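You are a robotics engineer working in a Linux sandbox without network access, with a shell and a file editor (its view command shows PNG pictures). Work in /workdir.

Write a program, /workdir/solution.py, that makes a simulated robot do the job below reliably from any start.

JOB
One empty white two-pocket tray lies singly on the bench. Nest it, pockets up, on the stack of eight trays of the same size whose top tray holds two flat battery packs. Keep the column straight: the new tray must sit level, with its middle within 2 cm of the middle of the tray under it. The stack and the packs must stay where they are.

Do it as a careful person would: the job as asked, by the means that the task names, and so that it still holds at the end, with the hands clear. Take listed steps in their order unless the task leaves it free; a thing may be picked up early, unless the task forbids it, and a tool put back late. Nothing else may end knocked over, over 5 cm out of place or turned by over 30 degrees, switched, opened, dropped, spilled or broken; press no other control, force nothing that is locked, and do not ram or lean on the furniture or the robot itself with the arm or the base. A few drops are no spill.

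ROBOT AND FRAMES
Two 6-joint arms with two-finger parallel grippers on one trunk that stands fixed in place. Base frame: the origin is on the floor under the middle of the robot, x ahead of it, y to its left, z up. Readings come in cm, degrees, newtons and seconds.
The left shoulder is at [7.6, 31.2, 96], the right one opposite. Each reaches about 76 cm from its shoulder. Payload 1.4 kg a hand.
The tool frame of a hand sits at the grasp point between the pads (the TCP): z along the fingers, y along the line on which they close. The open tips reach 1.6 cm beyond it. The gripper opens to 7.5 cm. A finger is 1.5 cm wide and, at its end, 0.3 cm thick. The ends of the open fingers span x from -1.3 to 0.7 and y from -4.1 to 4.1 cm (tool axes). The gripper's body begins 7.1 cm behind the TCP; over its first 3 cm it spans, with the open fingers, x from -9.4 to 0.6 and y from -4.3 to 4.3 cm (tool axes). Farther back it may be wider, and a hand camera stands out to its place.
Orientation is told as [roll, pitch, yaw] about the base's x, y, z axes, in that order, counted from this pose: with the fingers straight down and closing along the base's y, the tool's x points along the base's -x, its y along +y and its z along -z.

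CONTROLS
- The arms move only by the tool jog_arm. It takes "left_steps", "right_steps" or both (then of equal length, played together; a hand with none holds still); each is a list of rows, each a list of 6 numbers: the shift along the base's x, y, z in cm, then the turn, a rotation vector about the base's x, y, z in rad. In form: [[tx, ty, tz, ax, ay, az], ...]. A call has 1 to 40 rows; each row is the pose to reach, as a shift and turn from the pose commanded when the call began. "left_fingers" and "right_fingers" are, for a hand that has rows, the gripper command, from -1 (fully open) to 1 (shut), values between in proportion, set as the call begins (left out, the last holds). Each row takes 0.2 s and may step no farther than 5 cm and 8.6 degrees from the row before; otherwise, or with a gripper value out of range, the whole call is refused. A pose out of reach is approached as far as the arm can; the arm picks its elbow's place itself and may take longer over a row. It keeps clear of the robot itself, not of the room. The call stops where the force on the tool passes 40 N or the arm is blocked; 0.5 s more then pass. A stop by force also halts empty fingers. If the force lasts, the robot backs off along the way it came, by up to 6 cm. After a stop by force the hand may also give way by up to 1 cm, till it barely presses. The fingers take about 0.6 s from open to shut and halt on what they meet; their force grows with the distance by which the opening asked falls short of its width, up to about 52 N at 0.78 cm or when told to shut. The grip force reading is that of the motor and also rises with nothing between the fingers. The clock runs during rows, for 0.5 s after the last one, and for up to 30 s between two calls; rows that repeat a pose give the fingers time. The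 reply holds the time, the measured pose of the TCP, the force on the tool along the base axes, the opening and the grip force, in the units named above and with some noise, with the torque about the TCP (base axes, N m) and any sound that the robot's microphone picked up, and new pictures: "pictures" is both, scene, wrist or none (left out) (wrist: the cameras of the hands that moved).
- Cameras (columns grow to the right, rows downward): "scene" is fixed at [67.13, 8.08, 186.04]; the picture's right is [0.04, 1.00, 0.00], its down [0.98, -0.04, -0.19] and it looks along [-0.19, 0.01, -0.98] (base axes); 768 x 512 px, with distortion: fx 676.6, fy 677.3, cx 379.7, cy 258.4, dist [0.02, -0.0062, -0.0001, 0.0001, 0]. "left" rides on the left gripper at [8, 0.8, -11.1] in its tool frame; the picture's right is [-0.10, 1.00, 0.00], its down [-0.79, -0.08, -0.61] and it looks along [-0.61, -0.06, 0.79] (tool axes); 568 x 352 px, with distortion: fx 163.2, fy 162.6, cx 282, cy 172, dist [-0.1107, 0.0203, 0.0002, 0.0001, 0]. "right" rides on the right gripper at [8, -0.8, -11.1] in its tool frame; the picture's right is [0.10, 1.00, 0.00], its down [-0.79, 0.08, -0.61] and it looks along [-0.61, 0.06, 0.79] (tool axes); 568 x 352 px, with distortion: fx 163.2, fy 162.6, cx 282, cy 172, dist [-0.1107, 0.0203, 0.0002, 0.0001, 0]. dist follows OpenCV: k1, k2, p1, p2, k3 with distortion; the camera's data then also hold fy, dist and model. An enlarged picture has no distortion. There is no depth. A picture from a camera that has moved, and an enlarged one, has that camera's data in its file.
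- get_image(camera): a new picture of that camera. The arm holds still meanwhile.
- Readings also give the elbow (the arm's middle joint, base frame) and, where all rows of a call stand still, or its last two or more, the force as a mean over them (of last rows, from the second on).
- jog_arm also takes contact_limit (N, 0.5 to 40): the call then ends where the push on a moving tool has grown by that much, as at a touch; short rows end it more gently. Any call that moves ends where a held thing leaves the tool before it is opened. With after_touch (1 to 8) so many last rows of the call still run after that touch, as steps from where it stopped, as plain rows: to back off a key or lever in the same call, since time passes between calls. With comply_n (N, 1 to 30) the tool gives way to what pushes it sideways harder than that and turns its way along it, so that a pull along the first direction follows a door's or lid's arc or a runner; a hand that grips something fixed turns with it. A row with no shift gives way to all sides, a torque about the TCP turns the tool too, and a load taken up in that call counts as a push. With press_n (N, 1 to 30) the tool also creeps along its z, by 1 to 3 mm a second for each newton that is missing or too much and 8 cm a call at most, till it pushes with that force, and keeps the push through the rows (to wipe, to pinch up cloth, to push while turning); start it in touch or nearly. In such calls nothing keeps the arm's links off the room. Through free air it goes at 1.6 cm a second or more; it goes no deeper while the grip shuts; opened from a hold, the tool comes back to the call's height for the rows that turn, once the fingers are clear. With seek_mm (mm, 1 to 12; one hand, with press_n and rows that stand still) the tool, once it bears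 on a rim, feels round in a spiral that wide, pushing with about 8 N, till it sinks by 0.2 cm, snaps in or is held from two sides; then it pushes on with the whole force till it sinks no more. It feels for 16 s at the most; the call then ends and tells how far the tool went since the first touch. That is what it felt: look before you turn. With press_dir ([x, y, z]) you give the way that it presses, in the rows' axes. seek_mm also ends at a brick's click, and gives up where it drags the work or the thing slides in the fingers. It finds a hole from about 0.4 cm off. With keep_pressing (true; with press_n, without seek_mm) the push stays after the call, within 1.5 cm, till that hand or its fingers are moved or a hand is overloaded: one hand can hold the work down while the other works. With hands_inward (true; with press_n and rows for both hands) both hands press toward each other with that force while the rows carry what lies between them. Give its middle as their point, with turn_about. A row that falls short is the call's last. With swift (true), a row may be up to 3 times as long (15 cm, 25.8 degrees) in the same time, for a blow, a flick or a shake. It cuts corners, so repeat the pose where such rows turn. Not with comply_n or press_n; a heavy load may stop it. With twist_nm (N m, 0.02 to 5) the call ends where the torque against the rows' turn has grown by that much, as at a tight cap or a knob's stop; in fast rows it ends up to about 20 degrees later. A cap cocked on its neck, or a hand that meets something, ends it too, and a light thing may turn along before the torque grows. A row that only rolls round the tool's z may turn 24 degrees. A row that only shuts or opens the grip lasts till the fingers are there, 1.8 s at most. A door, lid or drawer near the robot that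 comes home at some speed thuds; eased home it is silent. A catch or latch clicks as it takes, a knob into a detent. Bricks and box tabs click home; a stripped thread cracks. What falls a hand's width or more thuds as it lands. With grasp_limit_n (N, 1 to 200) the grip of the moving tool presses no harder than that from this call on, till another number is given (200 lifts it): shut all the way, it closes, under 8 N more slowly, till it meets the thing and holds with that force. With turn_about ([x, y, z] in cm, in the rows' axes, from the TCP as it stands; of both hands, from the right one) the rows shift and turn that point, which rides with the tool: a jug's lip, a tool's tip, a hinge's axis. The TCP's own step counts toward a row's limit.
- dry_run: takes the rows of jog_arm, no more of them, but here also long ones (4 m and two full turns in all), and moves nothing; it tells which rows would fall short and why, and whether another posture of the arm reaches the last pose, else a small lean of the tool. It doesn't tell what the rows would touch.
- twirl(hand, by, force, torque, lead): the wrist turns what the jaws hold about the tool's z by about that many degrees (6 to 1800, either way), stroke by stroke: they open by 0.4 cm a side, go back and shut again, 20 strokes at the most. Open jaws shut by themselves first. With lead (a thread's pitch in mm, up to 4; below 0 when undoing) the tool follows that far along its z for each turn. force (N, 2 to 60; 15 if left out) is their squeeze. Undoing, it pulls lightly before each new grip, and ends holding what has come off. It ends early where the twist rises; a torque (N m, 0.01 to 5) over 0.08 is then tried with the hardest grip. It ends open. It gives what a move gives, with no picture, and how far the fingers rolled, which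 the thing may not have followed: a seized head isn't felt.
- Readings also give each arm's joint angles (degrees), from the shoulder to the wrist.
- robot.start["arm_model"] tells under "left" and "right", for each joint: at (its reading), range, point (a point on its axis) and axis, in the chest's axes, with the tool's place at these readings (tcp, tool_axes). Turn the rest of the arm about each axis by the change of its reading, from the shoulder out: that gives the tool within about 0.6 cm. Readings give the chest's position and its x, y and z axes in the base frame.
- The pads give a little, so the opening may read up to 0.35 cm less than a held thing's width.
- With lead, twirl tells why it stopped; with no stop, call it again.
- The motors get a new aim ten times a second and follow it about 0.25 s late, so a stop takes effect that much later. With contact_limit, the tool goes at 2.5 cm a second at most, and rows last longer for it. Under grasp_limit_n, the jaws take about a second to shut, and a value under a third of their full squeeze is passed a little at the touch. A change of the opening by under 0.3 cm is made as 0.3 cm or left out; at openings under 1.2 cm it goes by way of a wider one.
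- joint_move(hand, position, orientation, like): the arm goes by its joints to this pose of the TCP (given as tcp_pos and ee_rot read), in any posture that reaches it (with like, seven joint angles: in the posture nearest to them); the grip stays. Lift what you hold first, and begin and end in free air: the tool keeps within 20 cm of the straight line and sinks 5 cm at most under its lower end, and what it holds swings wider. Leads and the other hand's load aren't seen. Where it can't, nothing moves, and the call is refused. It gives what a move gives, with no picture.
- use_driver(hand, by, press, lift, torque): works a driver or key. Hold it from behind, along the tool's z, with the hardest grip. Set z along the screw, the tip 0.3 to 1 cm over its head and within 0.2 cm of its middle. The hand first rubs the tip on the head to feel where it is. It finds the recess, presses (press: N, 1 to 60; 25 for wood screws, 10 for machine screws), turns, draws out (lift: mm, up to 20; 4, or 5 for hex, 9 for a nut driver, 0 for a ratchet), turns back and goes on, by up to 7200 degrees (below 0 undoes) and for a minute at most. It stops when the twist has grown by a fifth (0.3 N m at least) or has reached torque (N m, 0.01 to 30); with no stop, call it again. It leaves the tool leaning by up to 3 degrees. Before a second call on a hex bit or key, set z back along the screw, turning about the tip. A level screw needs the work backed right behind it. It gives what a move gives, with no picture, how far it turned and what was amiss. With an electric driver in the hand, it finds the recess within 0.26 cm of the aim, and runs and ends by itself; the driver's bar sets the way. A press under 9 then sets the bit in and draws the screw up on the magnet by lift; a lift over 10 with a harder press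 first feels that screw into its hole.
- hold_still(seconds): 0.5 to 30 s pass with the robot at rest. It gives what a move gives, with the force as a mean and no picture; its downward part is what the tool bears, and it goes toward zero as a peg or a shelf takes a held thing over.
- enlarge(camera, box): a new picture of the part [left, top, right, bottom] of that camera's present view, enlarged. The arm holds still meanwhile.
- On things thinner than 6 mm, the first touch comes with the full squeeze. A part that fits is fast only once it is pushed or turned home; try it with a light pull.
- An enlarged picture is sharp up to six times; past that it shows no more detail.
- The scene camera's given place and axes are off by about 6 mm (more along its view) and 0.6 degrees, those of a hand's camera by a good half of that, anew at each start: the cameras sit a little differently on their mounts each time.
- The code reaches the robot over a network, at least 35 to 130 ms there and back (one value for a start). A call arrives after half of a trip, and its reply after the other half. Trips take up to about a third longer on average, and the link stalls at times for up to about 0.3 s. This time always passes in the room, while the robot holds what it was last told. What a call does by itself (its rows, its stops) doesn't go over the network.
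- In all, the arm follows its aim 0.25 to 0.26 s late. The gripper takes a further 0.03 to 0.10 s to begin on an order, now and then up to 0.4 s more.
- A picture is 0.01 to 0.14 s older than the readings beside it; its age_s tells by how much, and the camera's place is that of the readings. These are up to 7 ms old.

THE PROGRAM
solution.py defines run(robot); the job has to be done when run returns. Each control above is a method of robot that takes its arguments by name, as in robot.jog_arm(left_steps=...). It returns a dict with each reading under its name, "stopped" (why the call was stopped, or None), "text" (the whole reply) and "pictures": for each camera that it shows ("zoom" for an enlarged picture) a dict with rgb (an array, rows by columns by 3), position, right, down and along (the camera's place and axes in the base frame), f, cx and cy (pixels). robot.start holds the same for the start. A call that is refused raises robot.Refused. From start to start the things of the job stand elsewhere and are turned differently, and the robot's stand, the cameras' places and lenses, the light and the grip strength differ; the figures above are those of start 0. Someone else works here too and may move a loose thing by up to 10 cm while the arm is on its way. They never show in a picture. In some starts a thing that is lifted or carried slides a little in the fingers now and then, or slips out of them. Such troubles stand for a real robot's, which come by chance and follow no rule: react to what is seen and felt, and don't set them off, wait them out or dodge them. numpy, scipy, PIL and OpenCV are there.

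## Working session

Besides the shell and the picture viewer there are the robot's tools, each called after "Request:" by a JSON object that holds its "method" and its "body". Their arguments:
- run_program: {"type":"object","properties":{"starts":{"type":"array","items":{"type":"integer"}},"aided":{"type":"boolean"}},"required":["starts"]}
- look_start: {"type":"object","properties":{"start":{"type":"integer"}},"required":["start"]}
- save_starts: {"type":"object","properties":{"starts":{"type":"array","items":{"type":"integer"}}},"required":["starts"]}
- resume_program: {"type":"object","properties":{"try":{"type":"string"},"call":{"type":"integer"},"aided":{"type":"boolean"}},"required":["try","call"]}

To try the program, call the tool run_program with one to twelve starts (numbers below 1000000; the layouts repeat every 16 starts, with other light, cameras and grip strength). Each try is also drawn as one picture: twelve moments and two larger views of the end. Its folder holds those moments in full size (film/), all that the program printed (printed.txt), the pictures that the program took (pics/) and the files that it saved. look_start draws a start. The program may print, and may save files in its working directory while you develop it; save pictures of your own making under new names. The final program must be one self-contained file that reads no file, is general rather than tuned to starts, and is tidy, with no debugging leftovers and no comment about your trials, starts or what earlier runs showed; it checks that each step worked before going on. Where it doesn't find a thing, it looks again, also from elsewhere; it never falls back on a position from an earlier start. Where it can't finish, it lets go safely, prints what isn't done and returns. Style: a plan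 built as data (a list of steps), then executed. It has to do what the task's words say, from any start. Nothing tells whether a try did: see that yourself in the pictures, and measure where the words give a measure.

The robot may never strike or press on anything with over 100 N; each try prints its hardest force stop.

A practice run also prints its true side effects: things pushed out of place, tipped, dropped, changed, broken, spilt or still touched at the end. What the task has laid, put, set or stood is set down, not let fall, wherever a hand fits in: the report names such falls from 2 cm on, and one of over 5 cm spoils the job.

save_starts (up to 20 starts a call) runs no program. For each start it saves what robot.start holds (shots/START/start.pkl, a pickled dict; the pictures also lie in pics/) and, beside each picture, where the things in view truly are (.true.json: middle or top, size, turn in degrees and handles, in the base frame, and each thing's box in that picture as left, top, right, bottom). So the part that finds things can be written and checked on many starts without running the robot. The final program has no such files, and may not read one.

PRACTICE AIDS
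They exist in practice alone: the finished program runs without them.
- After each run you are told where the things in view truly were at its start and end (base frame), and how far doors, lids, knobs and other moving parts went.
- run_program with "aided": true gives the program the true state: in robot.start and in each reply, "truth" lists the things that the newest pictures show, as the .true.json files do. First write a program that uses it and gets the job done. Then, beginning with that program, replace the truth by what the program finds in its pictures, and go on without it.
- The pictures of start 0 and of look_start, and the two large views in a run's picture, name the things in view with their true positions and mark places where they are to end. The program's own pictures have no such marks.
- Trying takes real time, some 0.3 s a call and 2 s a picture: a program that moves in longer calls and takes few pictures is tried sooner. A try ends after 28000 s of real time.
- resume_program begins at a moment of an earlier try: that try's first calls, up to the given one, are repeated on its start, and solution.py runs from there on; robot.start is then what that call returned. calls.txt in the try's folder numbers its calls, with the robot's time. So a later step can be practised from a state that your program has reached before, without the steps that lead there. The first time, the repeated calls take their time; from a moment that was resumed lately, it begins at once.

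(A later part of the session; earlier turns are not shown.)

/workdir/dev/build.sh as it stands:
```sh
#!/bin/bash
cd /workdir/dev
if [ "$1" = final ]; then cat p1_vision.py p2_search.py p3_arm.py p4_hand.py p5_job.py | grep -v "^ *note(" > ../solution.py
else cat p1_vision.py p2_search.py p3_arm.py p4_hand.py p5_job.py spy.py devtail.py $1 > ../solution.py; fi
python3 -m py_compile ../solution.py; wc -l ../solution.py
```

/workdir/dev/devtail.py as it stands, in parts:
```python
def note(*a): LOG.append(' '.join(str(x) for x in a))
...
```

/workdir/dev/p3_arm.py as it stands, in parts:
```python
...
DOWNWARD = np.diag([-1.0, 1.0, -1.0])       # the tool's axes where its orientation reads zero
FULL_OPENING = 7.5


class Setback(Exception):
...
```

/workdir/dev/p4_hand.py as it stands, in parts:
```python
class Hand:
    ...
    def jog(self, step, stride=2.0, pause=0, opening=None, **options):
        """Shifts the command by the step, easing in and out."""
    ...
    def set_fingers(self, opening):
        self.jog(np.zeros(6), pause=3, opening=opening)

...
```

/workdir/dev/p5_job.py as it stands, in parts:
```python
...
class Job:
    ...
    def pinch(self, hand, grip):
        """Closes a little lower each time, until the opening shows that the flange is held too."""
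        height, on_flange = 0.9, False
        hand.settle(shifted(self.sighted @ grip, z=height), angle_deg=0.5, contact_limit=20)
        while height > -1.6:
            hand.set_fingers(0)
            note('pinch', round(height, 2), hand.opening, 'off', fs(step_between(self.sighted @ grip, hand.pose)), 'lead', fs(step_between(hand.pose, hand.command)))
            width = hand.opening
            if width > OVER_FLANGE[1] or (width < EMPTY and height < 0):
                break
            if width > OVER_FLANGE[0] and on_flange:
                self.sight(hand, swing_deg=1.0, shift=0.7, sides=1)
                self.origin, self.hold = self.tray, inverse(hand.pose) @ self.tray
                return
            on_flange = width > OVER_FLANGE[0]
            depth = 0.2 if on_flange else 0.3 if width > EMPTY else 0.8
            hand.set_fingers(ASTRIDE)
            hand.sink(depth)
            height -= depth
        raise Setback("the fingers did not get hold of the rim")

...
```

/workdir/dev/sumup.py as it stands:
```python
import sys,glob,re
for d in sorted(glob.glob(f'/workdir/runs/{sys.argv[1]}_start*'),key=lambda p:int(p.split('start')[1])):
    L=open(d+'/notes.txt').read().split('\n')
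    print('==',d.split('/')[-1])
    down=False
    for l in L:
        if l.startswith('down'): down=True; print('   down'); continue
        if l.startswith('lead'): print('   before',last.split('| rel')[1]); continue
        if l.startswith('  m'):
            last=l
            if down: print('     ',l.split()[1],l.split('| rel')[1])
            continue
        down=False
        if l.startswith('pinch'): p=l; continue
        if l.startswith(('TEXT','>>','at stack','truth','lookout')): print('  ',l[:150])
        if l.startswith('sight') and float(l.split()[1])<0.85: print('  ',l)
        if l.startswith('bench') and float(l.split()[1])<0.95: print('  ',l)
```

Request:
{"method": "run_program", "body": {"starts": [2,4,6,8,9,12], "aided": true}}

```text
start 2: the program ran to its end; ended at 116 s after 107 calls; force stops 0; side effects: none; picture: runs/017_start2/film.png
truly, at the start (base frame, cm): side tray middle [52.0, 21.0, 76.8], turned -90.0 degrees; left tray middle [50.4, -23.7, 85.9], turned -92.0 degrees; plain battery pack middle [39.6, -22.2, 85.7], turned -92.0 degrees; laid tape strip middle [43.4, -27.5, 86.0], turned -92.0 degrees; lead of pack b one zero two middle [45.7, -29.8, 85.6], turned to -0.8 degrees (shut 0.0, open 90.0); battery tray middle [50.4, -23.7, 84.6], turned -92.0 degrees; battery tray middle [50.3, -23.7, 83.3], turned -92.0 degrees; battery tray middle [50.4, -23.7, 82.0], turned -92.0 degrees; battery tray middle [50.3, -23.7, 80.7], turned -92.0 degrees; battery tray middle [50.2, -23.7, 79.4], turned -91.0 degrees; plain battery pack middle [56.0, -24.3, 85.7], turned -92.0 degrees; battery tray middle [50.1, -23.7, 78.1], turned -92.0 degrees; battery tray middle [50.2, -23.7, 76.8], turned -92.0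 degrees; laid tape strip middle [59.8, -29.6, 86.0], turned -92.0 degrees; lead of pack b one zero one middle [62.0, -31.9, 85.6], turned to -0.8 degrees (shut 0.0, open 90.0)
truly, at the end (base frame, cm): side tray middle [50.2, -23.7, 87.3], turned -92.0 degrees; left tray middle [50.4, -23.7, 85.9], turned -92.0 degrees; battery tray middle [50.4, -23.7, 84.6], turned -92.0 degrees; battery tray middle [50.3, -23.7, 83.3], turned -92.0 degrees; battery tray middle [50.4, -23.7, 82.0], turned -92.0 degrees; battery tray middle [50.3, -23.7, 80.7], turned -92.0 degrees; battery tray middle [50.2, -23.7, 79.4], turned -91.0 degrees; battery tray middle [50.1, -23.7, 78.1], turned -92.0 degrees; battery tray middle [50.2, -23.7, 76.8], turned -92.0 degrees; large tray middle [52.9, -53.1, 79.5], turned -88.0 degrees; large battery tray middle [52.8, -53.0, 78.1], turned -87.0 degrees; large battery tray middle [52.7, -53.0, 76.8], turned -88.0 degrees
truly, parts that move: lead of pack b one zero two turns from 0 (shut) to 90 (open) degrees: -0.8 at the start, -0.8 to -0.8 on the way, -0.8 at the end; lead of pack b one zero one turns from 0 (shut) to 90 (open) degrees: -0.8 at the start, -0.8 to -0.8 on the way, -0.8 at the end
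The tray is nested on the stack.

start 4: the program ran to its end; ended at 108 s after 97 calls; force stops 0; side effects: none; picture: runs/017_start4/film.png
truly, at the start (base frame, cm): side tray middle [48.4, 33.9, 76.8], turned -90.0 degrees; left tray middle [55.4, -18.7, 85.9], turned -92.0 degrees; plain battery pack middle [44.6, -17.1, 85.7], turned -92.0 degrees; laid tape strip middle [48.4, -22.5, 86.0], turned -92.0 degrees; lead of pack b one zero two middle [50.7, -24.8, 85.6], turned to -0.8 degrees (shut 0.0, open 90.0); battery tray middle [55.4, -18.7, 84.6], turned -92.0 degrees; battery tray middle [55.3, -18.7, 83.3], turned -92.0 degrees; battery tray middle [55.4, -18.7, 82.0], turned -92.0 degrees; battery tray middle [55.3, -18.7, 80.7], turned -92.0 degrees; battery tray middle [55.2, -18.7, 79.4], turned -91.0 degrees; battery tray middle [55.2, -18.7, 78.1], turned -92.0 degrees; battery tray middle [55.2, -18.7, 76.8], turned -92.0 degrees; plain battery pack middle [61.0, -19.3, 85.7], turned -92.0 degrees; laid tape strip middle [64.8, -24.6, 86.0], turned -92.0 degrees
truly, at the end (base frame, cm): side tray middle [55.4, -18.8, 87.3], turned -92.0 degrees; left tray middle [55.4, -18.7, 85.9], turned -92.0 degrees; battery tray middle [55.4, -18.7, 84.6], turned -92.0 degrees; battery tray middle [55.3, -18.7, 83.3], turned -92.0 degrees; battery tray middle [55.4, -18.7, 82.0], turned -92.0 degrees; large tray middle [57.9, -48.1, 79.5], turned -88.0 degrees; battery tray middle [55.3, -18.7, 80.7], turned -92.0 degrees; large battery tray middle [57.8, -48.0, 78.1], turned -87.0 degrees; battery tray middle [55.2, -18.7, 79.4], turned -91.0 degrees
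truly, parts that move: lead of pack b one zero two turns from 0 (shut) to 90 (open) degrees: -0.8 at the start, -0.8 to -0.8 on the way, -0.8 at the end; lead of pack b one zero one turns from 0 (shut) to 90 (open) degrees: -0.8 at the start, -0.8 to -0.8 on the way, -0.8 at the end
The tray is nested on the stack.

start 6: the program ran to its end; ended at 123 s after 107 calls; force stops 0; side effects: none; picture: runs/017_start6/film.png
truly, at the start (base frame, cm): side tray middle [58.2, 24.6, 76.8], turned -90.0 degrees; left tray middle [50.4, -18.7, 85.9], turned -92.0 degrees; plain battery pack middle [39.6, -17.2, 85.7], turned -92.0 degrees; laid tape strip middle [43.4, -22.5, 86.0], turned -92.0 degrees; lead of pack b one zero two middle [45.7, -24.8, 85.6], turned to -0.8 degrees (shut 0.0, open 90.0); battery tray middle [50.4, -18.7, 84.6], turned -92.0 degrees; battery tray middle [50.3, -18.7, 83.3], turned -92.0 degrees; battery tray middle [50.4, -18.7, 82.0], turned -92.0 degrees; battery tray middle [50.3, -18.7, 80.7], turned -92.0 degrees; battery tray middle [50.2, -18.7, 79.4], turned -91.0 degrees; battery tray middle [50.1, -18.7, 78.1], turned -92.0 degrees; plain battery pack middle [56.0, -19.3, 85.7], turned -92.0 degrees; battery tray middle [50.2, -18.7, 76.8], turned -92.0 degrees; laid tape strip middle [59.8, -24.6, 86.0], turned -92.0 degrees; lead of pack b one zero one middle [62.0, -26.9, 85.6], turned to -0.8 degrees (shut 0.0, open 90.0)
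truly, at the end (base frame, cm): side tray middle [50.2, -18.8, 87.3], turned -92.0 degrees; left tray middle [50.4, -18.7, 85.9], turned -92.0 degrees; battery tray middle [50.4, -18.7, 84.6], turned -92.0 degrees; battery tray middle [50.3, -18.7, 83.3], turned -92.0 degrees; large tray middle [52.9, -48.1, 79.5], turned -88.0 degrees; battery tray middle [50.4, -18.7, 82.0], turned -92.0 degrees; large battery tray middle [52.8, -48.0, 78.1], turned -87.0 degrees; battery tray middle [50.3, -18.7, 80.7], turned -92.0 degrees; large battery tray middle [52.7, -48.0, 76.8], turned -88.0 degrees; battery tray middle [50.2, -18.7, 79.4], turned -91.0 degrees; battery tray middle [50.1, -18.7, 78.1], turned -92.0 degrees; plain battery pack middle [56.0, -19.3, 85.7], turned -92.0 degrees; battery tray middle [50.2, -18.7, 76.8], turned -92.0 degrees
truly, parts that move: lead of pack b one zero two turns from 0 (shut) to 90 (open) degrees: -0.8 at the start, -0.8 to -0.8 on the way, -0.8 at the end; lead of pack b one zero one turns from 0 (shut) to 90 (open) degrees: -0.8 at the start, -0.8 to -0.8 on the way, -0.8 at the end
The tray is nested on the stack.

start 8: the program ran to its end; ended at 151 s after 137 calls; force stops 0; side effects: none; picture: runs/017_start8/film.png
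truly, at the start (base frame, cm): side tray middle [63.4, 19.3, 76.8], turned -90.0 degrees; left tray middle [60.4, -18.7, 85.9], turned -92.0 degrees; plain battery pack middle [49.6, -17.2, 85.7], turned -92.0 degrees; laid tape strip middle [53.4, -22.5, 86.0], turned -92.0 degrees; lead of pack b one zero two middle [55.7, -24.8, 85.6], turned to -0.8 degrees (shut 0.0, open 90.0); battery tray middle [60.4, -18.7, 84.6], turned -92.0 degrees; battery tray middle [60.3, -18.7, 83.3], turned -92.0 degrees; battery tray middle [60.4, -18.7, 82.0], turned -92.0 degrees; battery tray middle [60.3, -18.7, 80.7], turned -92.0 degrees; battery tray middle [60.2, -18.7, 79.4], turned -91.0 degrees; battery tray middle [60.1, -18.7, 78.1], turned -92.0 degrees; battery tray middle [60.2, -18.7, 76.8], turned -92.0 degrees; plain battery pack middle [66.0, -19.3, 85.7], turned -92.0 degrees; laid tape strip middle [69.8, -24.6, 86.0], turned -92.0 degrees
truly, at the end (base frame, cm): side tray middle [60.5, -18.6, 87.3], turned -92.0 degrees; left tray middle [60.4, -18.7, 85.9], turned -92.0 degrees
truly, parts that move: lead of pack b one zero two turns from 0 (shut) to 90 (open) degrees: -0.8 at the start, -0.8 to -0.8 on the way, -0.8 at the end; lead of pack b one zero one turns from 0 (shut) to 90 (open) degrees: -0.8 at the start, -0.8 to -0.8 on the way, -0.8 at the end
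Could not reach for the tray: the tray is no longer where it was seen.
The tray is nested on the stack.

start 9: the program ran to its end; ended at 141 s after 123 calls; force stops 1, the hardest at 40 N; side effects: none; picture: runs/017_start9/film.png
truly, at the start (base frame, cm): side tray middle [53.5, 15.6, 76.8], turned -90.0 degrees; left tray middle [60.4, -23.7, 85.9], turned -92.0 degrees; plain battery pack middle [49.6, -22.2, 85.7], turned -92.0 degrees; laid tape strip middle [53.4, -27.5, 86.0], turned -92.0 degrees; lead of pack b one zero two middle [55.7, -29.8, 85.6], turned to -0.8 degrees (shut 0.0, open 90.0); battery tray middle [60.4, -23.7, 84.6], turned -92.0 degrees; battery tray middle [60.3, -23.7, 83.3], turned -92.0 degrees; battery tray middle [60.4, -23.7, 82.0], turned -92.0 degrees; battery tray middle [60.3, -23.7, 80.7], turned -92.0 degrees; battery tray middle [60.2, -23.7, 79.4], turned -91.0 degrees; battery tray middle [60.1, -23.7, 78.1], turned -92.0 degrees; battery tray middle [60.2, -23.7, 76.8], turned -92.0 degrees; plain battery pack middle [66.0, -24.3, 85.7], turned -92.0 degrees; laid tape strip middle [69.8, -29.6, 86.0], turned -92.0 degrees
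truly, at the end (base frame, cm): side tray middle [60.2, -23.8, 87.3], turned -92.0 degrees; left tray middle [60.4, -23.7, 85.9], turned -92.0 degrees; plain battery pack middle [49.6, -22.2, 85.7], turned -92.0 degrees; laid tape strip middle [53.4, -27.5, 86.0], turned -92.0 degrees
truly, parts that move: lead of pack b one zero two turns from 0 (shut) to 90 (open) degrees: -0.8 at the start, -0.8 to -0.8 on the way, -0.8 at the end; lead of pack b one zero one turns from 0 (shut) to 90 (open) degrees: -0.8 at the start, -0.8 to -0.8 on the way, -0.8 at the end
Could not pinch its rim: stopped in row 2 (right hand): the force on the tool passed its limit at 40 N (the readings are from after the stop); the commanded pose is now the measured one.
Could not lift the tray: stopped in row 8 (right hand): the held thing left the tool; the commanded pose is now the measured one.
The tray is nested on the stack.

start 12: the program ran to its end; ended at 133 s after 115 calls; force stops 0; side effects: none; picture: runs/017_start12/film.png
truly, at the start (base frame, cm): side tray middle [46.0, 29.3, 76.8], turned -90.0 degrees; left tray middle [50.4, -18.7, 85.9], turned -92.0 degrees; plain battery pack middle [39.6, -17.2, 85.7], turned -92.0 degrees; laid tape strip middle [43.4, -22.5, 86.0], turned -92.0 degrees; lead of pack b one zero two middle [45.7, -24.8, 85.6], turned to -0.8 degrees (shut 0.0, open 90.0); battery tray middle [50.4, -18.7, 84.6], turned -92.0 degrees; battery tray middle [50.3, -18.7, 83.3], turned -92.0 degrees; battery tray middle [50.4, -18.7, 82.0], turned -92.0 degrees; battery tray middle [50.3, -18.7, 80.7], turned -92.0 degrees; battery tray middle [50.2, -18.7, 79.4], turned -91.0 degrees; battery tray middle [50.1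, -18.7, 78.1], turned -92.0 degrees; plain battery pack middle [56.0, -19.3, 85.7], turned -92.0 degrees; battery tray middle [50.2, -18.7, 76.8], turned -92.0 degrees; laid tape strip middle [59.8, -24.6, 86.0], turned -92.0 degrees; lead of pack b one zero one middle [62.0, -26.9, 85.6], turned to -0.8 degrees (shut 0.0, open 90.0)
truly, at the end (base frame, cm): side tray middle [50.2, -18.7, 87.3], turned -92.0 degrees; left tray middle [50.4, -18.7, 85.9], turned -92.0 degrees; battery tray middle [50.4, -18.7, 84.6], turned -92.0 degrees; battery tray middle [50.3, -18.7, 83.3], turned -92.0 degrees; large tray middle [52.9, -48.1, 79.5], turned -88.0 degrees; battery tray middle [50.4, -18.7, 82.0], turned -92.0 degrees; large battery tray middle [52.8, -48.0, 78.1], turned -87.0 degrees; battery tray middle [50.3, -18.7, 80.7], turned -92.0 degrees; large battery tray middle [52.7, -48.0, 76.8], turned -88.0 degrees; battery tray middle [50.2, -18.7, 79.4], turned -91.0 degrees; battery tray middle [50.1, -18.7, 78.1], turned -92.0 degrees; plain battery pack middle [56.0, -19.3, 85.7], turned -92.0 degrees; battery tray middle [50.2, -18.7, 76.8], turned -92.0 degrees
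truly, parts that move: lead of pack b one zero two turns from 0 (shut) to 90 (open) degrees: -0.8 at the start, -0.8 to -0.8 on the way, -0.8 at the end; lead of pack b one zero one turns from 0 (shut) to 90 (open) degrees: -0.8 at the start, -0.8 to -0.8 on the way, -0.8 at the end
Could not reach for the tray: the tray is no longer where it was seen.
The tray is nested on the stack.
```

```bash
cd /workdir && python3 dev/sumup.py 017 | cut -c1-150; cut -c1-170 runs/017_start9/notes.txt | head -24
```

```text
== 017_start2
   truth [52.0, 21.0, 76.8] 0 [76.0, 77.7]
   truth [47.2, 7.2, 76.8] -2 [76.0, 77.7]
   before  -0.08 -0.06 0.91 -0.15 0.17 -0.14 | [50.3, -23.7, 88.2] -2 [87.3, 89.2] 1.13
   down
      40  -0.15 0.00 0.11 -0.08 0.17 -0.05 | [50.2, -23.7, 87.4] -2 [86.5, 88.4] 1.13
   at stack 1.0 5 -0.16 0.06 0.05 0.25 -0.05 -0.05 [0. 0.]
   truth [50.2, -23.7, 87.3] -2 [86.4, 88.2]
   >> The tray is nested on the stack.
== 017_start4
   truth [48.4, 33.9, 76.8] 0 [76.0, 77.7]
   truth [51.4, 12.4, 76.8] -2 [76.0, 77.7]
   before  0.00 -0.02 0.92 0.29 0.01 0.05 | [55.4, -18.7, 88.2] -2 [87.2, 89.1] 1.12
   down
      40  -0.01 -0.12 0.14 0.22 0.07 -0.22 | [55.4, -18.8, 87.4] -2 [86.4, 88.3] 1.12
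   at stack 1.0 5 -0.02 -0.11 0.05 -0.16 -0.17 -0.21 [0. 0.]
   truth [55.4, -18.8, 87.3] -2 [86.4, 88.2]
   >> The tray is nested on the stack.
== 017_start6
   truth [58.2, 24.6, 76.8] 0 [76.0, 77.7]
   truth [46.7, 11.7, 76.8] -2 [76.0, 77.7]
   before  -0.02 -0.12 0.92 -0.06 -0.04 0.00 | [50.4, -18.8, 88.2] -2 [87.3, 89.1] 1.12
   down
      41  -0.15 -0.12 0.13 -0.08 0.24 -0.12 | [50.3, -18.8, 87.4] -2 [86.4, 88.4] 1.12
   at stack 1.0 5 -0.15 -0.12 0.07 -0.18 -0.26 -0.13 [0. 0.]
   truth [50.2, -18.8, 87.3] -2 [86.4, 88.2]
   >> The tray is nested on the stack.
== 017_start8
   truth [63.4, 19.3, 76.8] 0 [76.0, 77.7]
   sight 0.56 1 -0.79 -0.14 -0.32 0.10 1.07 -0.68
   >> Could not reach for the tray: the tray is no longer where it was seen.
   truth [62.6, 25.7, 76.8] -1 [76.0, 77.7]
   truth [54.9, 11.1, 76.8] -2 [76.0, 77.7]
   sight 0.82 3 -0.04 0.01 0.02 0.04 -0.03 -0.10
   before  0.06 0.13 1.23 0.15 -0.34 0.05 | [60.5, -18.6, 88.5] -2 [87.6, 89.4] 1.12
   down
      40  -0.30 0.02 0.17 -0.02 0.42 -0.06 | [60.1, -18.7, 87.5] -2 [86.4, 88.5] 1.12
      39  -0.26 0.03 0.20 -0.01 0.44 -0.06 | [60.2, -18.7, 87.5] -2 [86.4, 88.5] 1.12
      39  0.12 0.11 0.06 0.02 0.17 0.22 | [60.5, -18.6, 87.3] -2 [86.4, 88.3] 1.12
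   at stack 1.0 5 0.14 0.11 0.01 0.29 -0.21 0.18 [0. 0.]
   truth [60.5, -18.6, 87.3] -2 [86.4, 88.2]
   >> The tray is nested on the stack.
== 017_start9
   truth [53.5, 15.6, 76.8] 0 [76.0, 77.7]
   sight 0.83 3 0.52 0.03 -0.06 -0.02 0.02 -0.27
   TEXT 22 stopped in row 2 (right hand): the force on the tool passed its limit at 40 N (the readings are from after the stop); the commanded pose is
   >> Could not pinch its rim: stopped in row 2 (right hand): the force on the tool passed its limit at 40 N (the readings are from after the stop); t
   truth [53.6, 15.6, 76.8] 0 [76.0, 77.7]
   sight 0.83 3 0.50 0.03 0.01 0.15 0.03 -0.17
   TEXT 56 stopped in row 8 (right hand): the held thing left the tool; the commanded pose is now the measured one []
   >> Could not lift the tray: stopped in row 8 (right hand): the held thing left the tool; the commanded pose is now the measured one.
   truth [53.0, 15.7, 76.8] -2 [76.0, 77.7]
   sight 0.83 3 0.55 0.01 -0.04 0.02 -0.01 -0.28
   sight 0.78 1 0.82 -0.07 0.49 0.06 -1.72 0.35
   before  -0.15 -0.03 0.87 0.16 0.26 0.01 | [60.3, -23.8, 88.1] -2 [87.1, 89.2] 1.13
   down
      39  0.01 -0.14 0.31 -0.04 -0.50 -0.16 | [60.4, -23.9, 87.6] -2 [86.7, 88.5] 1.13
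      38  -0.21 -0.09 0.08 -0.04 0.10 0.02 | [60.2, -23.8, 87.3] -2 [86.4, 88.3] 1.13
   at stack 1.0 5 -0.21 -0.09 0.04 -0.18 -0.26 0.01 [0. 0.]
   truth [60.2, -23.8, 87.3] -2 [86.4, 88.2]
   >> The tray is nested on the stack.
== 017_start12
   truth [46.0, 29.3, 76.8] 0 [76.0, 77.7]
   sight 0.33 1 1.27 0.24 -0.08 0.69 -0.46 -0.04
   >> Could not reach for the tray: the tray is no longer where it was seen.
   truth [47.2, 23.7, 76.8] -1 [76.0, 77.7]
   truth [44.7, 11.2, 76.8] -2 [76.0, 77.7]
   before  -0.13 0.08 0.76 0.11 0.22 0.07 | [50.3, -18.6, 88.0] -2 [87.0, 89.0] 1.12
   down
      38  -0.15 -0.03 0.06 -0.03 0.20 -0.10 | [50.3, -18.7, 87.4] -2 [86.4, 88.3] 1.12
   at stack 1.0 5 -0.15 -0.01 0.04 -0.21 -0.11 -0.13 [0. 0.]
   truth [50.2, -18.7, 87.3] -2 [86.4, 88.2]
   >> The tray is nested on the stack.
stack 46 5 60.84 -24.66 85.61 -0.15 0.32 -2.19 [0.13 0.15]
bench 1.0 5 54.16 14.67 76.16 -0.48 -0.06 -0.36 [0. 0.]
truth [53.5, 15.6, 76.8] 0 [76.0, 77.7]
sight 1.0 3 -0.59 -0.85 -1.13 -1.52 2.79 0.13
sight 0.83 3 0.52 0.03 -0.06 -0.02 0.02 -0.27
pinch 0.9 0.84 off -0.04 0.05 0.57 0.31 0.08 -0.08 lead 0.02 -0.16 0.13 -0.24 0.13 -0.07
TEXT 22 stopped in row 2 (right hand): the force on the tool passed its limit at 40 N (the readings are from after the stop); the commanded pose is now the measured one [
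>> Could not pinch its rim: stopped in row 2 (right hand): the force on the tool passed its limit at 40 N (the readings are from after the stop); the commanded pose is no
stack 46 5 60.84 -24.66 85.61 -0.16 0.33 -2.19 [0.13 0.15]
bench 1.0 5 54.22 14.68 76.16 -0.49 -0.04 -0.34 [0. 0.]
truth [53.6, 15.6, 76.8] 0 [76.0, 77.7]
sight 1.0 3 -0.58 -0.80 -1.22 -1.55 2.78 -0.06
sight 0.83 3 0.50 0.03 0.01 0.15 0.03 -0.17
pinch 0.9 0.81 off -0.03 0.05 0.85 -0.02 0.08 -0.11 lead 0.04 -0.19 -0.57 -0.17 0.42 -0.22
pinch 0.6 1.13 off -0.06 0.02 0.37 -0.02 0.25 -0.10 lead 0.07 -0.16 -0.58 -0.17 0.25 -0.24
pinch 0.4 1.13 off 0.10 0.21 0.26 0.58 0.05 -0.21 lead -0.09 -0.35 -1.04 -0.77 0.45 -0.12
sight 0.88 1 0.73 -0.09 0.29 0.03 -1.12 0.17
TEXT 56 stopped in row 8 (right hand): the held thing left the tool; the commanded pose is now the measured one []
>> Could not lift the tray: stopped in row 8 (right hand): the held thing left the tool; the commanded pose is now the measured one.
stack 46 5 60.84 -24.66 85.61 -0.16 0.32 -2.19 [0.13 0.15]
bench 1.0 5 53.69 14.78 76.14 -0.49 -0.06 -2.74 [0. 0.]
truth [53.0, 15.7, 76.8] -2 [76.0, 77.7]
sight 1.0 3 -0.62 -0.81 -1.14 -1.55 2.71 0.01
sight 0.83 3 0.55 0.01 -0.04 0.02 -0.01 -0.28
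```

View /workdir/runs/017_start9/film.png

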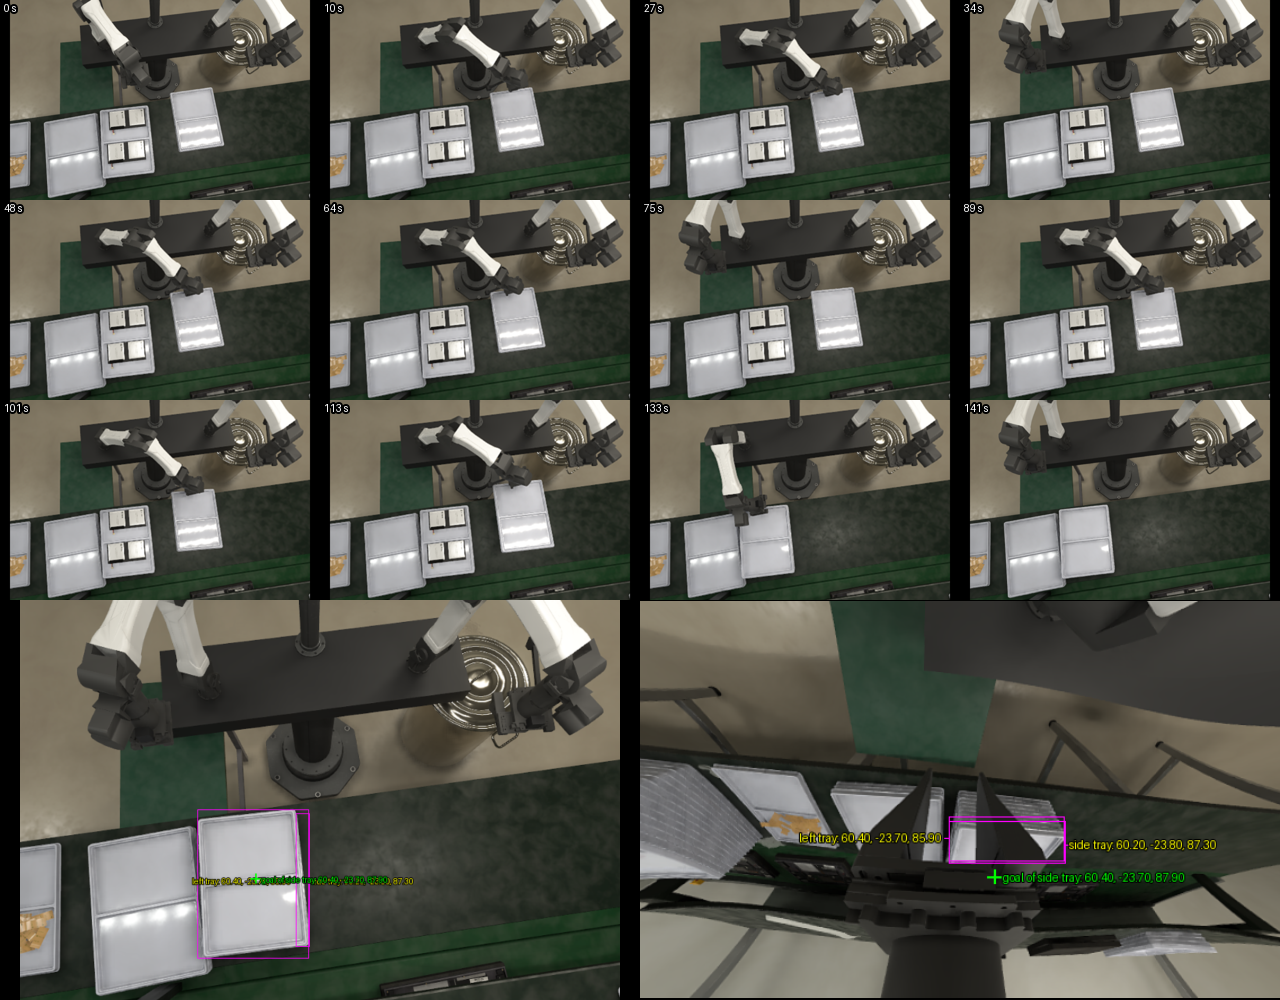

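```bash
cd /workdir && awk '$1>=12 && $1<=60 && ($2=="R"||$2=="L")' runs/017_start9/texts.txt | sed 's/the commanded pose is now the measured one//' | cut -c1-250
```

```text
13 R n=2 0.55 0.13 -2.11 -0.00 -0.01 -0.37 |  | None | [37.76, 13.86, 78.5] [3.5, -34.1, 87.6] [2.8, 3.6, 0.7] 3.6
14 R n=1 0.15 0.20 -0.22 0.29 -0.10 -0.12 |  | None | [37.89, 13.97, 78.07] [3.6, -34.1, 87.5] [-5.2, -5.1, 1.0] 3.6
15 R n=1 0.02 0.09 0.21 0.29 -0.18 -0.08 |  | None | [38.07, 14.24, 78.18] [3.4, -34.8, 87.4] [-4.8, -5.0, 1.6] 3.6
16 R n=1 -0.16 -0.18 0.10 -0.40 0.01 0.13 |  | None | [37.95, 14.21, 78.11] [3.4, -34.7, 87.4] [2.1, 2.8, 0.4] 3.6
17 R n=4 0.00 0.00 0.00 0.00 0.00 0.00 |  | None | [37.87, 14.11, 77.95] [3.5, -34.7, 87.4] [2.0, 2.2, -0.6] 0.84
18 R n=4 0.00 0.00 0.00 0.00 0.00 0.00 |  | None | [37.86, 14.12, 77.95] [3.5, -34.7, 87.4] [2.1, 3.2, -0.9] 3.62
19 R n=1 0.00 0.00 -0.30 0.00 0.00 0.00 |  | None | [37.88, 14.12, 77.94] [3.5, -34.7, 87.4] [0.4, 1.4, 0.7] 3.62
20 R n=1 0.00 0.00 -0.29 0.00 0.00 0.00 |  | None | [37.94, 14.19, 77.93] [3.3, -35.0, 87.6] [0.5, 0.5, 1.5] 3.62
21 R n=1 0.00 0.00 -0.28 0.00 0.00 0.00 |  | None | [38.02, 14.21, 77.91] [3.1, -35.2, 87.6] [2.4, 5.2, 0.8] 3.62
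22 R n=4 0.00 0.00 0.00 0.00 0.00 0.00 |  | stopped in row 2 (right hand): the force on the tool passed its limit at 40 N (the readings are from after the stop);  | [37.79, 14.17, 78.02] [3.7, -35.0, 87.5] [0.3, 1.1, -0.3] 0.81
23 R n=1 0.00 0.00 0.00 0.00 0.00 0.00 |  | None | [37.8, 14.17, 78.02] [3.7, -35.0, 87.5] [2.1, 1.2, -0.5] 0.81
24 R n=4 0.00 0.00 0.00 0.00 0.00 0.00 |  | None | [37.71, 14.11, 78.02] [3.9, -34.7, 87.5] [-4.1, -4.3, 0.0] 3.62
25 R n=2 0.00 0.00 3.50 0.00 0.00 0.00 |  | None | [37.48, 13.93, 80.07] [5.0, -33.6, 87.0] [0.9, 0.5, -4.2] 3.62
26 R n=7 -3.00 0.00 12.93 0.00 0.00 0.00 |  | None | [34.8, 13.94, 93.19] [4.6, -33.8, 87.2] [1.2, 0.5, -2.6] 3.62
27 R n=19 -12.80 -51.94 8.81 -29.29 23.61 -85.75 |  | None | [21.89, -37.76, 102.93] [-0.6, -1.1, 0.1] [-2.9, 0.3, -2.4] 3.62
32 R n=19 16.03 52.53 -15.16 27.71 -26.92 86.72 |  | None | [38.2, 14.42, 88.18] [-0.7, -35.9, 89.2] [-5.2, -7.0, -1.2] 3.62
33 R n=1 -0.28 0.35 -0.41 0.11 0.57 0.87 |  | None | [37.95, 14.85, 87.85] [-0.3, -36.1, 90.0] [-7.7, -8.4, -1.0] 3.62
35 R n=4 -0.50 -0.80 -7.31 -1.65 3.02 -0.23 |  | None | [37.25, 14.41, 80.96] [3.1, -34.6, 88.5] [-0.3, 0.3, 1.7] 3.62
36 R n=1 0.20 -0.36 -0.42 -0.21 0.22 -0.69 |  | None | [37.51, 14.08, 80.43] [3.5, -34.5, 87.8] [4.7, 4.8, 1.1] 3.62
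37 R n=1 -0.06 -0.03 0.11 -0.12 -0.11 -0.22 |  | None | [37.5, 13.97, 80.34] [3.7, -34.4, 87.6] [1.8, 1.6, 1.8] 3.62
39 R n=2 0.45 0.16 -2.08 0.12 -0.25 -0.30 |  | None | [37.82, 14.23, 78.59] [3.3, -34.5, 87.6] [0.2, 0.2, 2.8] 3.62
40 R n=1 0.13 -0.10 -0.33 0.03 0.08 -0.08 |  | None | [37.94, 14.15, 78.18] [3.4, -34.5, 87.4] [-1.9, -0.8, 2.5] 3.62
41 R n=4 0.00 0.00 0.00 0.00 0.00 0.00 |  | None | [37.92, 14.18, 78.21] [3.5, -34.5, 87.3] [-0.9, 0.6, 1.5] 0.81
42 R n=4 0.00 0.00 0.00 0.00 0.00 0.00 |  | None | [37.95, 14.16, 78.17] [3.5, -34.5, 87.2] [-1.6, -0.5, 1.7] 3.62
43 R n=1 0.00 0.00 -0.30 0.00 0.00 0.00 |  | None | [38.01, 14.22, 78.06] [3.3, -34.7, 87.3] [-0.2, 0.8, 1.5] 3.62
44 R n=1 0.00 0.00 -0.19 0.00 0.00 0.00 |  | None | [37.93, 14.17, 77.71] [3.5, -34.5, 87.2] [-4.1, -4.1, 2.1] 3.62
45 R n=4 0.00 0.00 0.00 0.00 0.00 0.00 |  | None | [37.89, 14.15, 77.73] [3.7, -34.5, 87.2] [-1.6, -1.7, 1.8] 1.13
46 R n=4 0.00 0.00 0.00 0.00 0.00 0.00 |  | None | [37.93, 14.17, 77.68] [3.4, -34.6, 87.2] [0.7, 0.6, 2.1] 3.62
47 R n=1 0.00 0.00 -0.20 0.00 0.00 0.00 |  | None | [37.98, 14.23, 77.66] [3.3, -34.7, 87.3] [-2.1, -1.8, 1.9] 3.62
48 R n=1 0.00 0.00 -0.18 0.00 0.00 0.00 |  | None | [38.04, 14.29, 77.67] [3.1, -34.9, 87.4] [0.3, 0.7, 1.6] 3.62
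49 R n=1 0.00 0.00 -0.19 0.00 0.00 0.00 |  | None | [38.05, 14.29, 77.65] [3.1, -34.9, 87.4] [-1.5, -1.8, 2.4] 3.6
50 R n=4 0.00 0.00 0.00 0.00 0.00 0.00 |  | None | [38.05, 14.34, 77.62] [3.5, -35.1, 87.2] [-2.7, -2.4, 2.9] 1.13
52 R n=2 0.00 0.00 2.00 0.00 0.00 0.00 |  | None | [37.91, 14.21, 77.84] [4.1, -34.5, 86.8] [-1.8, -1.4, -1.4] 1.13
53 R n=2 0.14 0.13 1.78 0.57 -0.52 0.06 |  | None | [37.49, 13.54, 78.45] [5.5, -33.0, 86.1] [-0.7, 0.9, -3.4] 1.13
54 R n=2 0.56 0.80 1.17 2.00 -1.78 -0.02 |  | None | [37.92, 14.4, 79.93] [3.8, -35.1, 86.8] [-0.5, -1.2, -1.1] 1.13
55 R n=1 0.13 -0.06 -0.31 -0.01 -0.25 0.23 |  | None | [38.05, 14.32, 79.92] [3.8, -35.2, 86.7] [2.6, 2.0, -0.6] 1.13
56 R n=8 0.00 0.55 11.19 -0.28 0.09 -1.52 |  | stopped in row 8 (right hand): the held thing left the tool;  | [38.89, 15.21, 90.7] [2.1, -35.5, 86.8] [0.3, 0.2, 0.3] 0.0
57 R n=1 0.00 0.00 0.00 0.00 0.00 0.00 |  | None | [38.89, 15.21, 90.71] [2.1, -35.5, 86.8] [1.2, 0.3, 0.1] 0.0
58 R n=4 0.00 0.00 0.00 0.00 0.00 0.00 |  | None | [38.91, 15.2, 90.7] [2.1, -35.5, 86.8] [0.4, 0.9, 0.2] 3.6
59 R n=2 0.00 0.00 3.50 0.00 0.00 0.00 |  | None | [38.79, 15.01, 94.04] [2.1, -35.5, 86.8] [-4.1, -4.3, -2.2] 3.6
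60 R n=2 -3.00 0.00 2.00 0.00 0.00 0.00 |  | None | [35.83, 15.22, 95.57] [2.6, -35.2, 86.8] [6.0, 6.0, 1.9] 3.6
```

```bash
cd /workdir/dev && python3 - <<'E'
s=open('p4_hand.py').read()
s=s.replace("self.jog(np.zeros(6), pause=3, opening=opening)","self.jog(np.zeros(6), pause=3, opening=opening, grasp_limit_n=SQUEEZE)")
open('p4_hand.py','w').write(s)
s=open('p3_arm.py').read()
s=s.replace("FULL_OPENING = 7.5\n","FULL_OPENING = 7.5\nSQUEEZE = 28                                # newtons\n")
open('p3_arm.py','w').write(s)
s=open('p5_job.py').read()
s=s.replace("note('pinch', round(height, 2), hand.opening,","note('pinch', round(height, 2), hand.opening, hand.reading[hand.name + '_grasp_force'],")
open('p5_job.py','w').write(s)
E
./build.sh
```

```text
947 ../solution.py
```

Request:
{"method": "run_program", "body": {"starts": [10,13,14,15], "aided": true}}

```text
start 10: the program ran to its end; ended at 70 s after 61 calls; force stops 0; side effects: none; picture: runs/018_start10/film.png
truly, at the start (base frame, cm): side tray middle [50.6, 17.8, 76.8], turned -90.0 degrees; left tray middle [55.4, -18.7, 85.9], turned -92.0 degrees; plain battery pack middle [44.6, -17.2, 85.7], turned -92.0 degrees; laid tape strip middle [48.4, -22.5, 86.0], turned -92.0 degrees; lead of pack b one zero two middle [50.7, -24.8, 85.6], turned to -0.8 degrees (shut 0.0, open 90.0); battery tray middle [55.4, -18.7, 84.6], turned -92.0 degrees; battery tray middle [55.3, -18.7, 83.3], turned -92.0 degrees; battery tray middle [55.4, -18.7, 82.0], turned -92.0 degrees; battery tray middle [55.3, -18.7, 80.7], turned -92.0 degrees; battery tray middle [55.2, -18.7, 79.4], turned -91.0 degrees; battery tray middle [55.1, -18.7, 78.1], turned -92.0 degrees; battery tray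 middle [55.2, -18.7, 76.8], turned -92.0 degrees; plain battery pack middle [61.0, -19.3, 85.7], turned -92.0 degrees; laid tape strip middle [64.8, -24.6, 86.0], turned -92.0 degrees; lead of pack b one zero one middle [67.0, -26.9, 85.6], turned to -0.8 degrees (shut 0.0, open 90.0)
truly, at the end (base frame, cm): side tray middle [55.2, -18.9, 87.3], turned -92.0 degrees; left tray middle [55.4, -18.7, 85.9], turned -92.0 degrees; laid tape strip middle [48.4, -22.5, 86.0], turned -92.0 degrees; plain battery pack middle [44.6, -17.2, 85.7], turned -92.0 degrees; battery tray middle [55.4, -18.7, 84.6], turned -92.0 degrees; battery tray middle [55.3, -18.7, 83.3], turned -92.0 degrees; battery tray middle [55.4, -18.7, 82.0], turned -92.0 degrees; large tray middle [57.9, -48.1, 79.5], turned -88.0 degrees; battery tray middle [55.3, -18.7, 80.7], turned -92.0 degrees; large battery tray middle [57.8, -48.0, 78.1], turned -87.0 degrees; battery tray middle [55.2, -18.7, 79.4], turned -91.0 degrees
truly, parts that move: lead of pack b one zero two turns from 0 (shut) to 90 (open) degrees: -0.8 at the start, -0.8 to -0.8 on the way, -0.8 at the end; lead of pack b one zero one turns from 0 (shut) to 90 (open) degrees: -0.8 at the start, -0.8 to -0.8 on the way, -0.8 at the end
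The tray is nested on the stack.

start 13: the program ran to its end; ended at 178 s after 149 calls; force stops 0; side effects: none; picture: runs/018_start13/film.png
truly, at the start (base frame, cm): side tray middle [57.2, 24.8, 76.8], turned -90.0 degrees; left tray middle [55.4, -18.7, 85.9], turned -92.0 degrees; plain battery pack middle [44.6, -17.2, 85.7], turned -92.0 degrees; laid tape strip middle [48.4, -22.5, 86.0], turned -92.0 degrees; lead of pack b one zero two middle [50.7, -24.8, 85.6], turned to -0.8 degrees (shut 0.0, open 90.0); battery tray middle [55.4, -18.7, 84.6], turned -92.0 degrees; battery tray middle [55.3, -18.7, 83.3], turned -92.0 degrees; battery tray middle [55.4, -18.7, 82.0], turned -92.0 degrees; battery tray middle [55.3, -18.7, 80.7], turned -92.0 degrees; battery tray middle [55.2, -18.7, 79.4], turned -91.0 degrees; battery tray middle [55.1, -18.7, 78.1], turned -92.0 degrees; battery tray middle [55.2, -18.7, 76.8], turned -92.0 degrees; plain battery pack middle [61.0, -19.3, 85.7], turned -92.0 degrees; laid tape strip middle [64.8, -24.6, 86.0], turned -92.0 degrees
truly, at the end (base frame, cm): side tray middle [55.3, -18.8, 87.3], turned -92.0 degrees; left tray middle [55.4, -18.7, 85.9], turned -92.0 degrees; battery tray middle [55.4, -18.7, 84.6], turned -92.0 degrees; battery tray middle [55.3, -18.7, 83.3], turned -92.0 degrees; large tray middle [57.9, -48.1, 79.5], turned -88.0 degrees; battery tray middle [55.4, -18.7, 82.0], turned -92.0 degrees; battery tray middle [55.3, -18.7, 80.7], turned -92.0 degrees; large battery tray middle [57.8, -48.0, 78.1], turned -87.0 degrees
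truly, parts that move: lead of pack b one zero two turns from 0 (shut) to 90 (open) degrees: -0.8 at the start, -0.8 to -0.8 on the way, -0.8 at the end; lead of pack b one zero one turns from 0 (shut) to 90 (open) degrees: -0.8 at the start, -0.8 to -0.8 on the way, -0.8 at the end
Could not carry the tray into the right hand's reach: stopped in row 7 (left hand): the held thing left the tool; the commanded pose is now the measured one.
The tray is nested on the stack.

start 14: the program ran to its end; ended at 134 s after 107 calls; force stops 0; side effects: none; picture: runs/018_start14/film.png
truly, at the start (base frame, cm): side tray middle [50.3, 22.1, 76.8], turned -90.0 degrees; left tray middle [55.4, -18.7, 85.9], turned -92.0 degrees; plain battery pack middle [44.6, -17.2, 85.7], turned -92.0 degrees; laid tape strip middle [48.4, -22.5, 86.0], turned -92.0 degrees; battery tray middle [55.4, -18.7, 84.6], turned -92.0 degrees; battery tray middle [55.3, -18.7, 83.3], turned -92.0 degrees; battery tray middle [55.4, -18.7, 82.0], turned -92.0 degrees; battery tray middle [55.3, -18.7, 80.7], turned -92.0 degrees; battery tray middle [55.2, -18.7, 79.4], turned -91.0 degrees; battery tray middle [55.1, -18.7, 78.1], turned -92.0 degrees; plain battery pack middle [61.0, -19.3, 85.7], turned -92.0 degrees; battery tray middle [55.2, -18.7, 76.8], turned -92.0 degrees; laid tape strip middle [64.8, -24.6, 86.0], turned -92.0 degrees; lead of pack b one zero one middle [67.0, -26.9, 85.6], turned to -0.8 degrees (shut 0.0, open 90.0)
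truly, at the end (base frame, cm): side tray middle [55.3, -18.6, 87.3], turned -92.0 degrees; left tray middle [55.4, -18.7, 85.9], turned -92.0 degrees; plain battery pack middle [44.6, -17.2, 85.7], turned -92.0 degrees; battery tray middle [55.4, -18.7, 84.6], turned -92.0 degrees; battery tray middle [55.3, -18.7, 83.3], turned -92.0 degrees; battery tray middle [55.4, -18.7, 82.0], turned -92.0 degrees; large tray middle [57.9, -48.1, 79.5], turned -88.0 degrees; battery tray middle [55.3, -18.7, 80.7], turned -92.0 degrees; large battery tray middle [57.8, -48.0, 78.1], turned -87.0 degrees; battery tray middle [55.2, -18.7, 79.4], turned -91.0 degrees
truly, parts that move: lead of pack b one zero one turns from 0 (shut) to 90 (open) degrees: -0.8 at the start, -0.8 to -0.8 on the way, -0.8 at the end; lead of pack b one zero two turns from 0 (shut) to 90 (open) degrees: -0.8 at the start, -0.8 to -0.8 on the way, -0.8 at the end
The tray is nested on the stack.

start 15: the program ran to its end; ended at 123 s after 100 calls; force stops 0; side effects: none; picture: runs/018_start15/film.png
truly, at the start (base frame, cm): side tray middle [68.5, 27.7, 76.8], turned -90.0 degrees; left tray middle [60.4, -18.7, 85.9], turned -92.0 degrees; plain battery pack middle [49.6, -17.2, 85.7], turned -92.0 degrees; laid tape strip middle [53.4, -22.5, 86.0], turned -92.0 degrees; lead of pack b one zero two middle [55.7, -24.8, 85.6], turned to -0.8 degrees (shut 0.0, open 90.0); battery tray middle [60.4, -18.7, 84.6], turned -92.0 degrees; battery tray middle [60.3, -18.7, 83.3], turned -92.0 degrees; battery tray middle [60.4, -18.7, 82.0], turned -92.0 degrees; battery tray middle [60.3, -18.7, 80.7], turned -92.0 degrees; battery tray middle [60.2,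 -18.7, 79.4], turned -91.0 degrees; battery tray middle [60.1, -18.7, 78.1], turned -92.0 degrees; battery tray middle [60.2, -18.7, 76.8], turned -92.0 degrees; plain battery pack middle [66.0, -19.3, 85.7], turned -92.0 degrees; laid tape strip middle [69.8, -24.6, 86.0], turned -92.0 degrees
truly, at the end (base frame, cm): side tray middle [60.4, -18.7, 87.3], turned -92.0 degrees; left tray middle [60.4, -18.7, 85.9], turned -92.0 degrees
truly, parts that move: lead of pack b one zero two turns from 0 (shut) to 90 (open) degrees: -0.8 at the start, -0.8 to -0.8 on the way, -0.8 at the end; lead of pack b one zero one turns from 0 (shut) to 90 (open) degrees: -0.8 at the start, -0.9 to -0.8 on the way, -0.9 at the end
The tray is nested on the stack.
```

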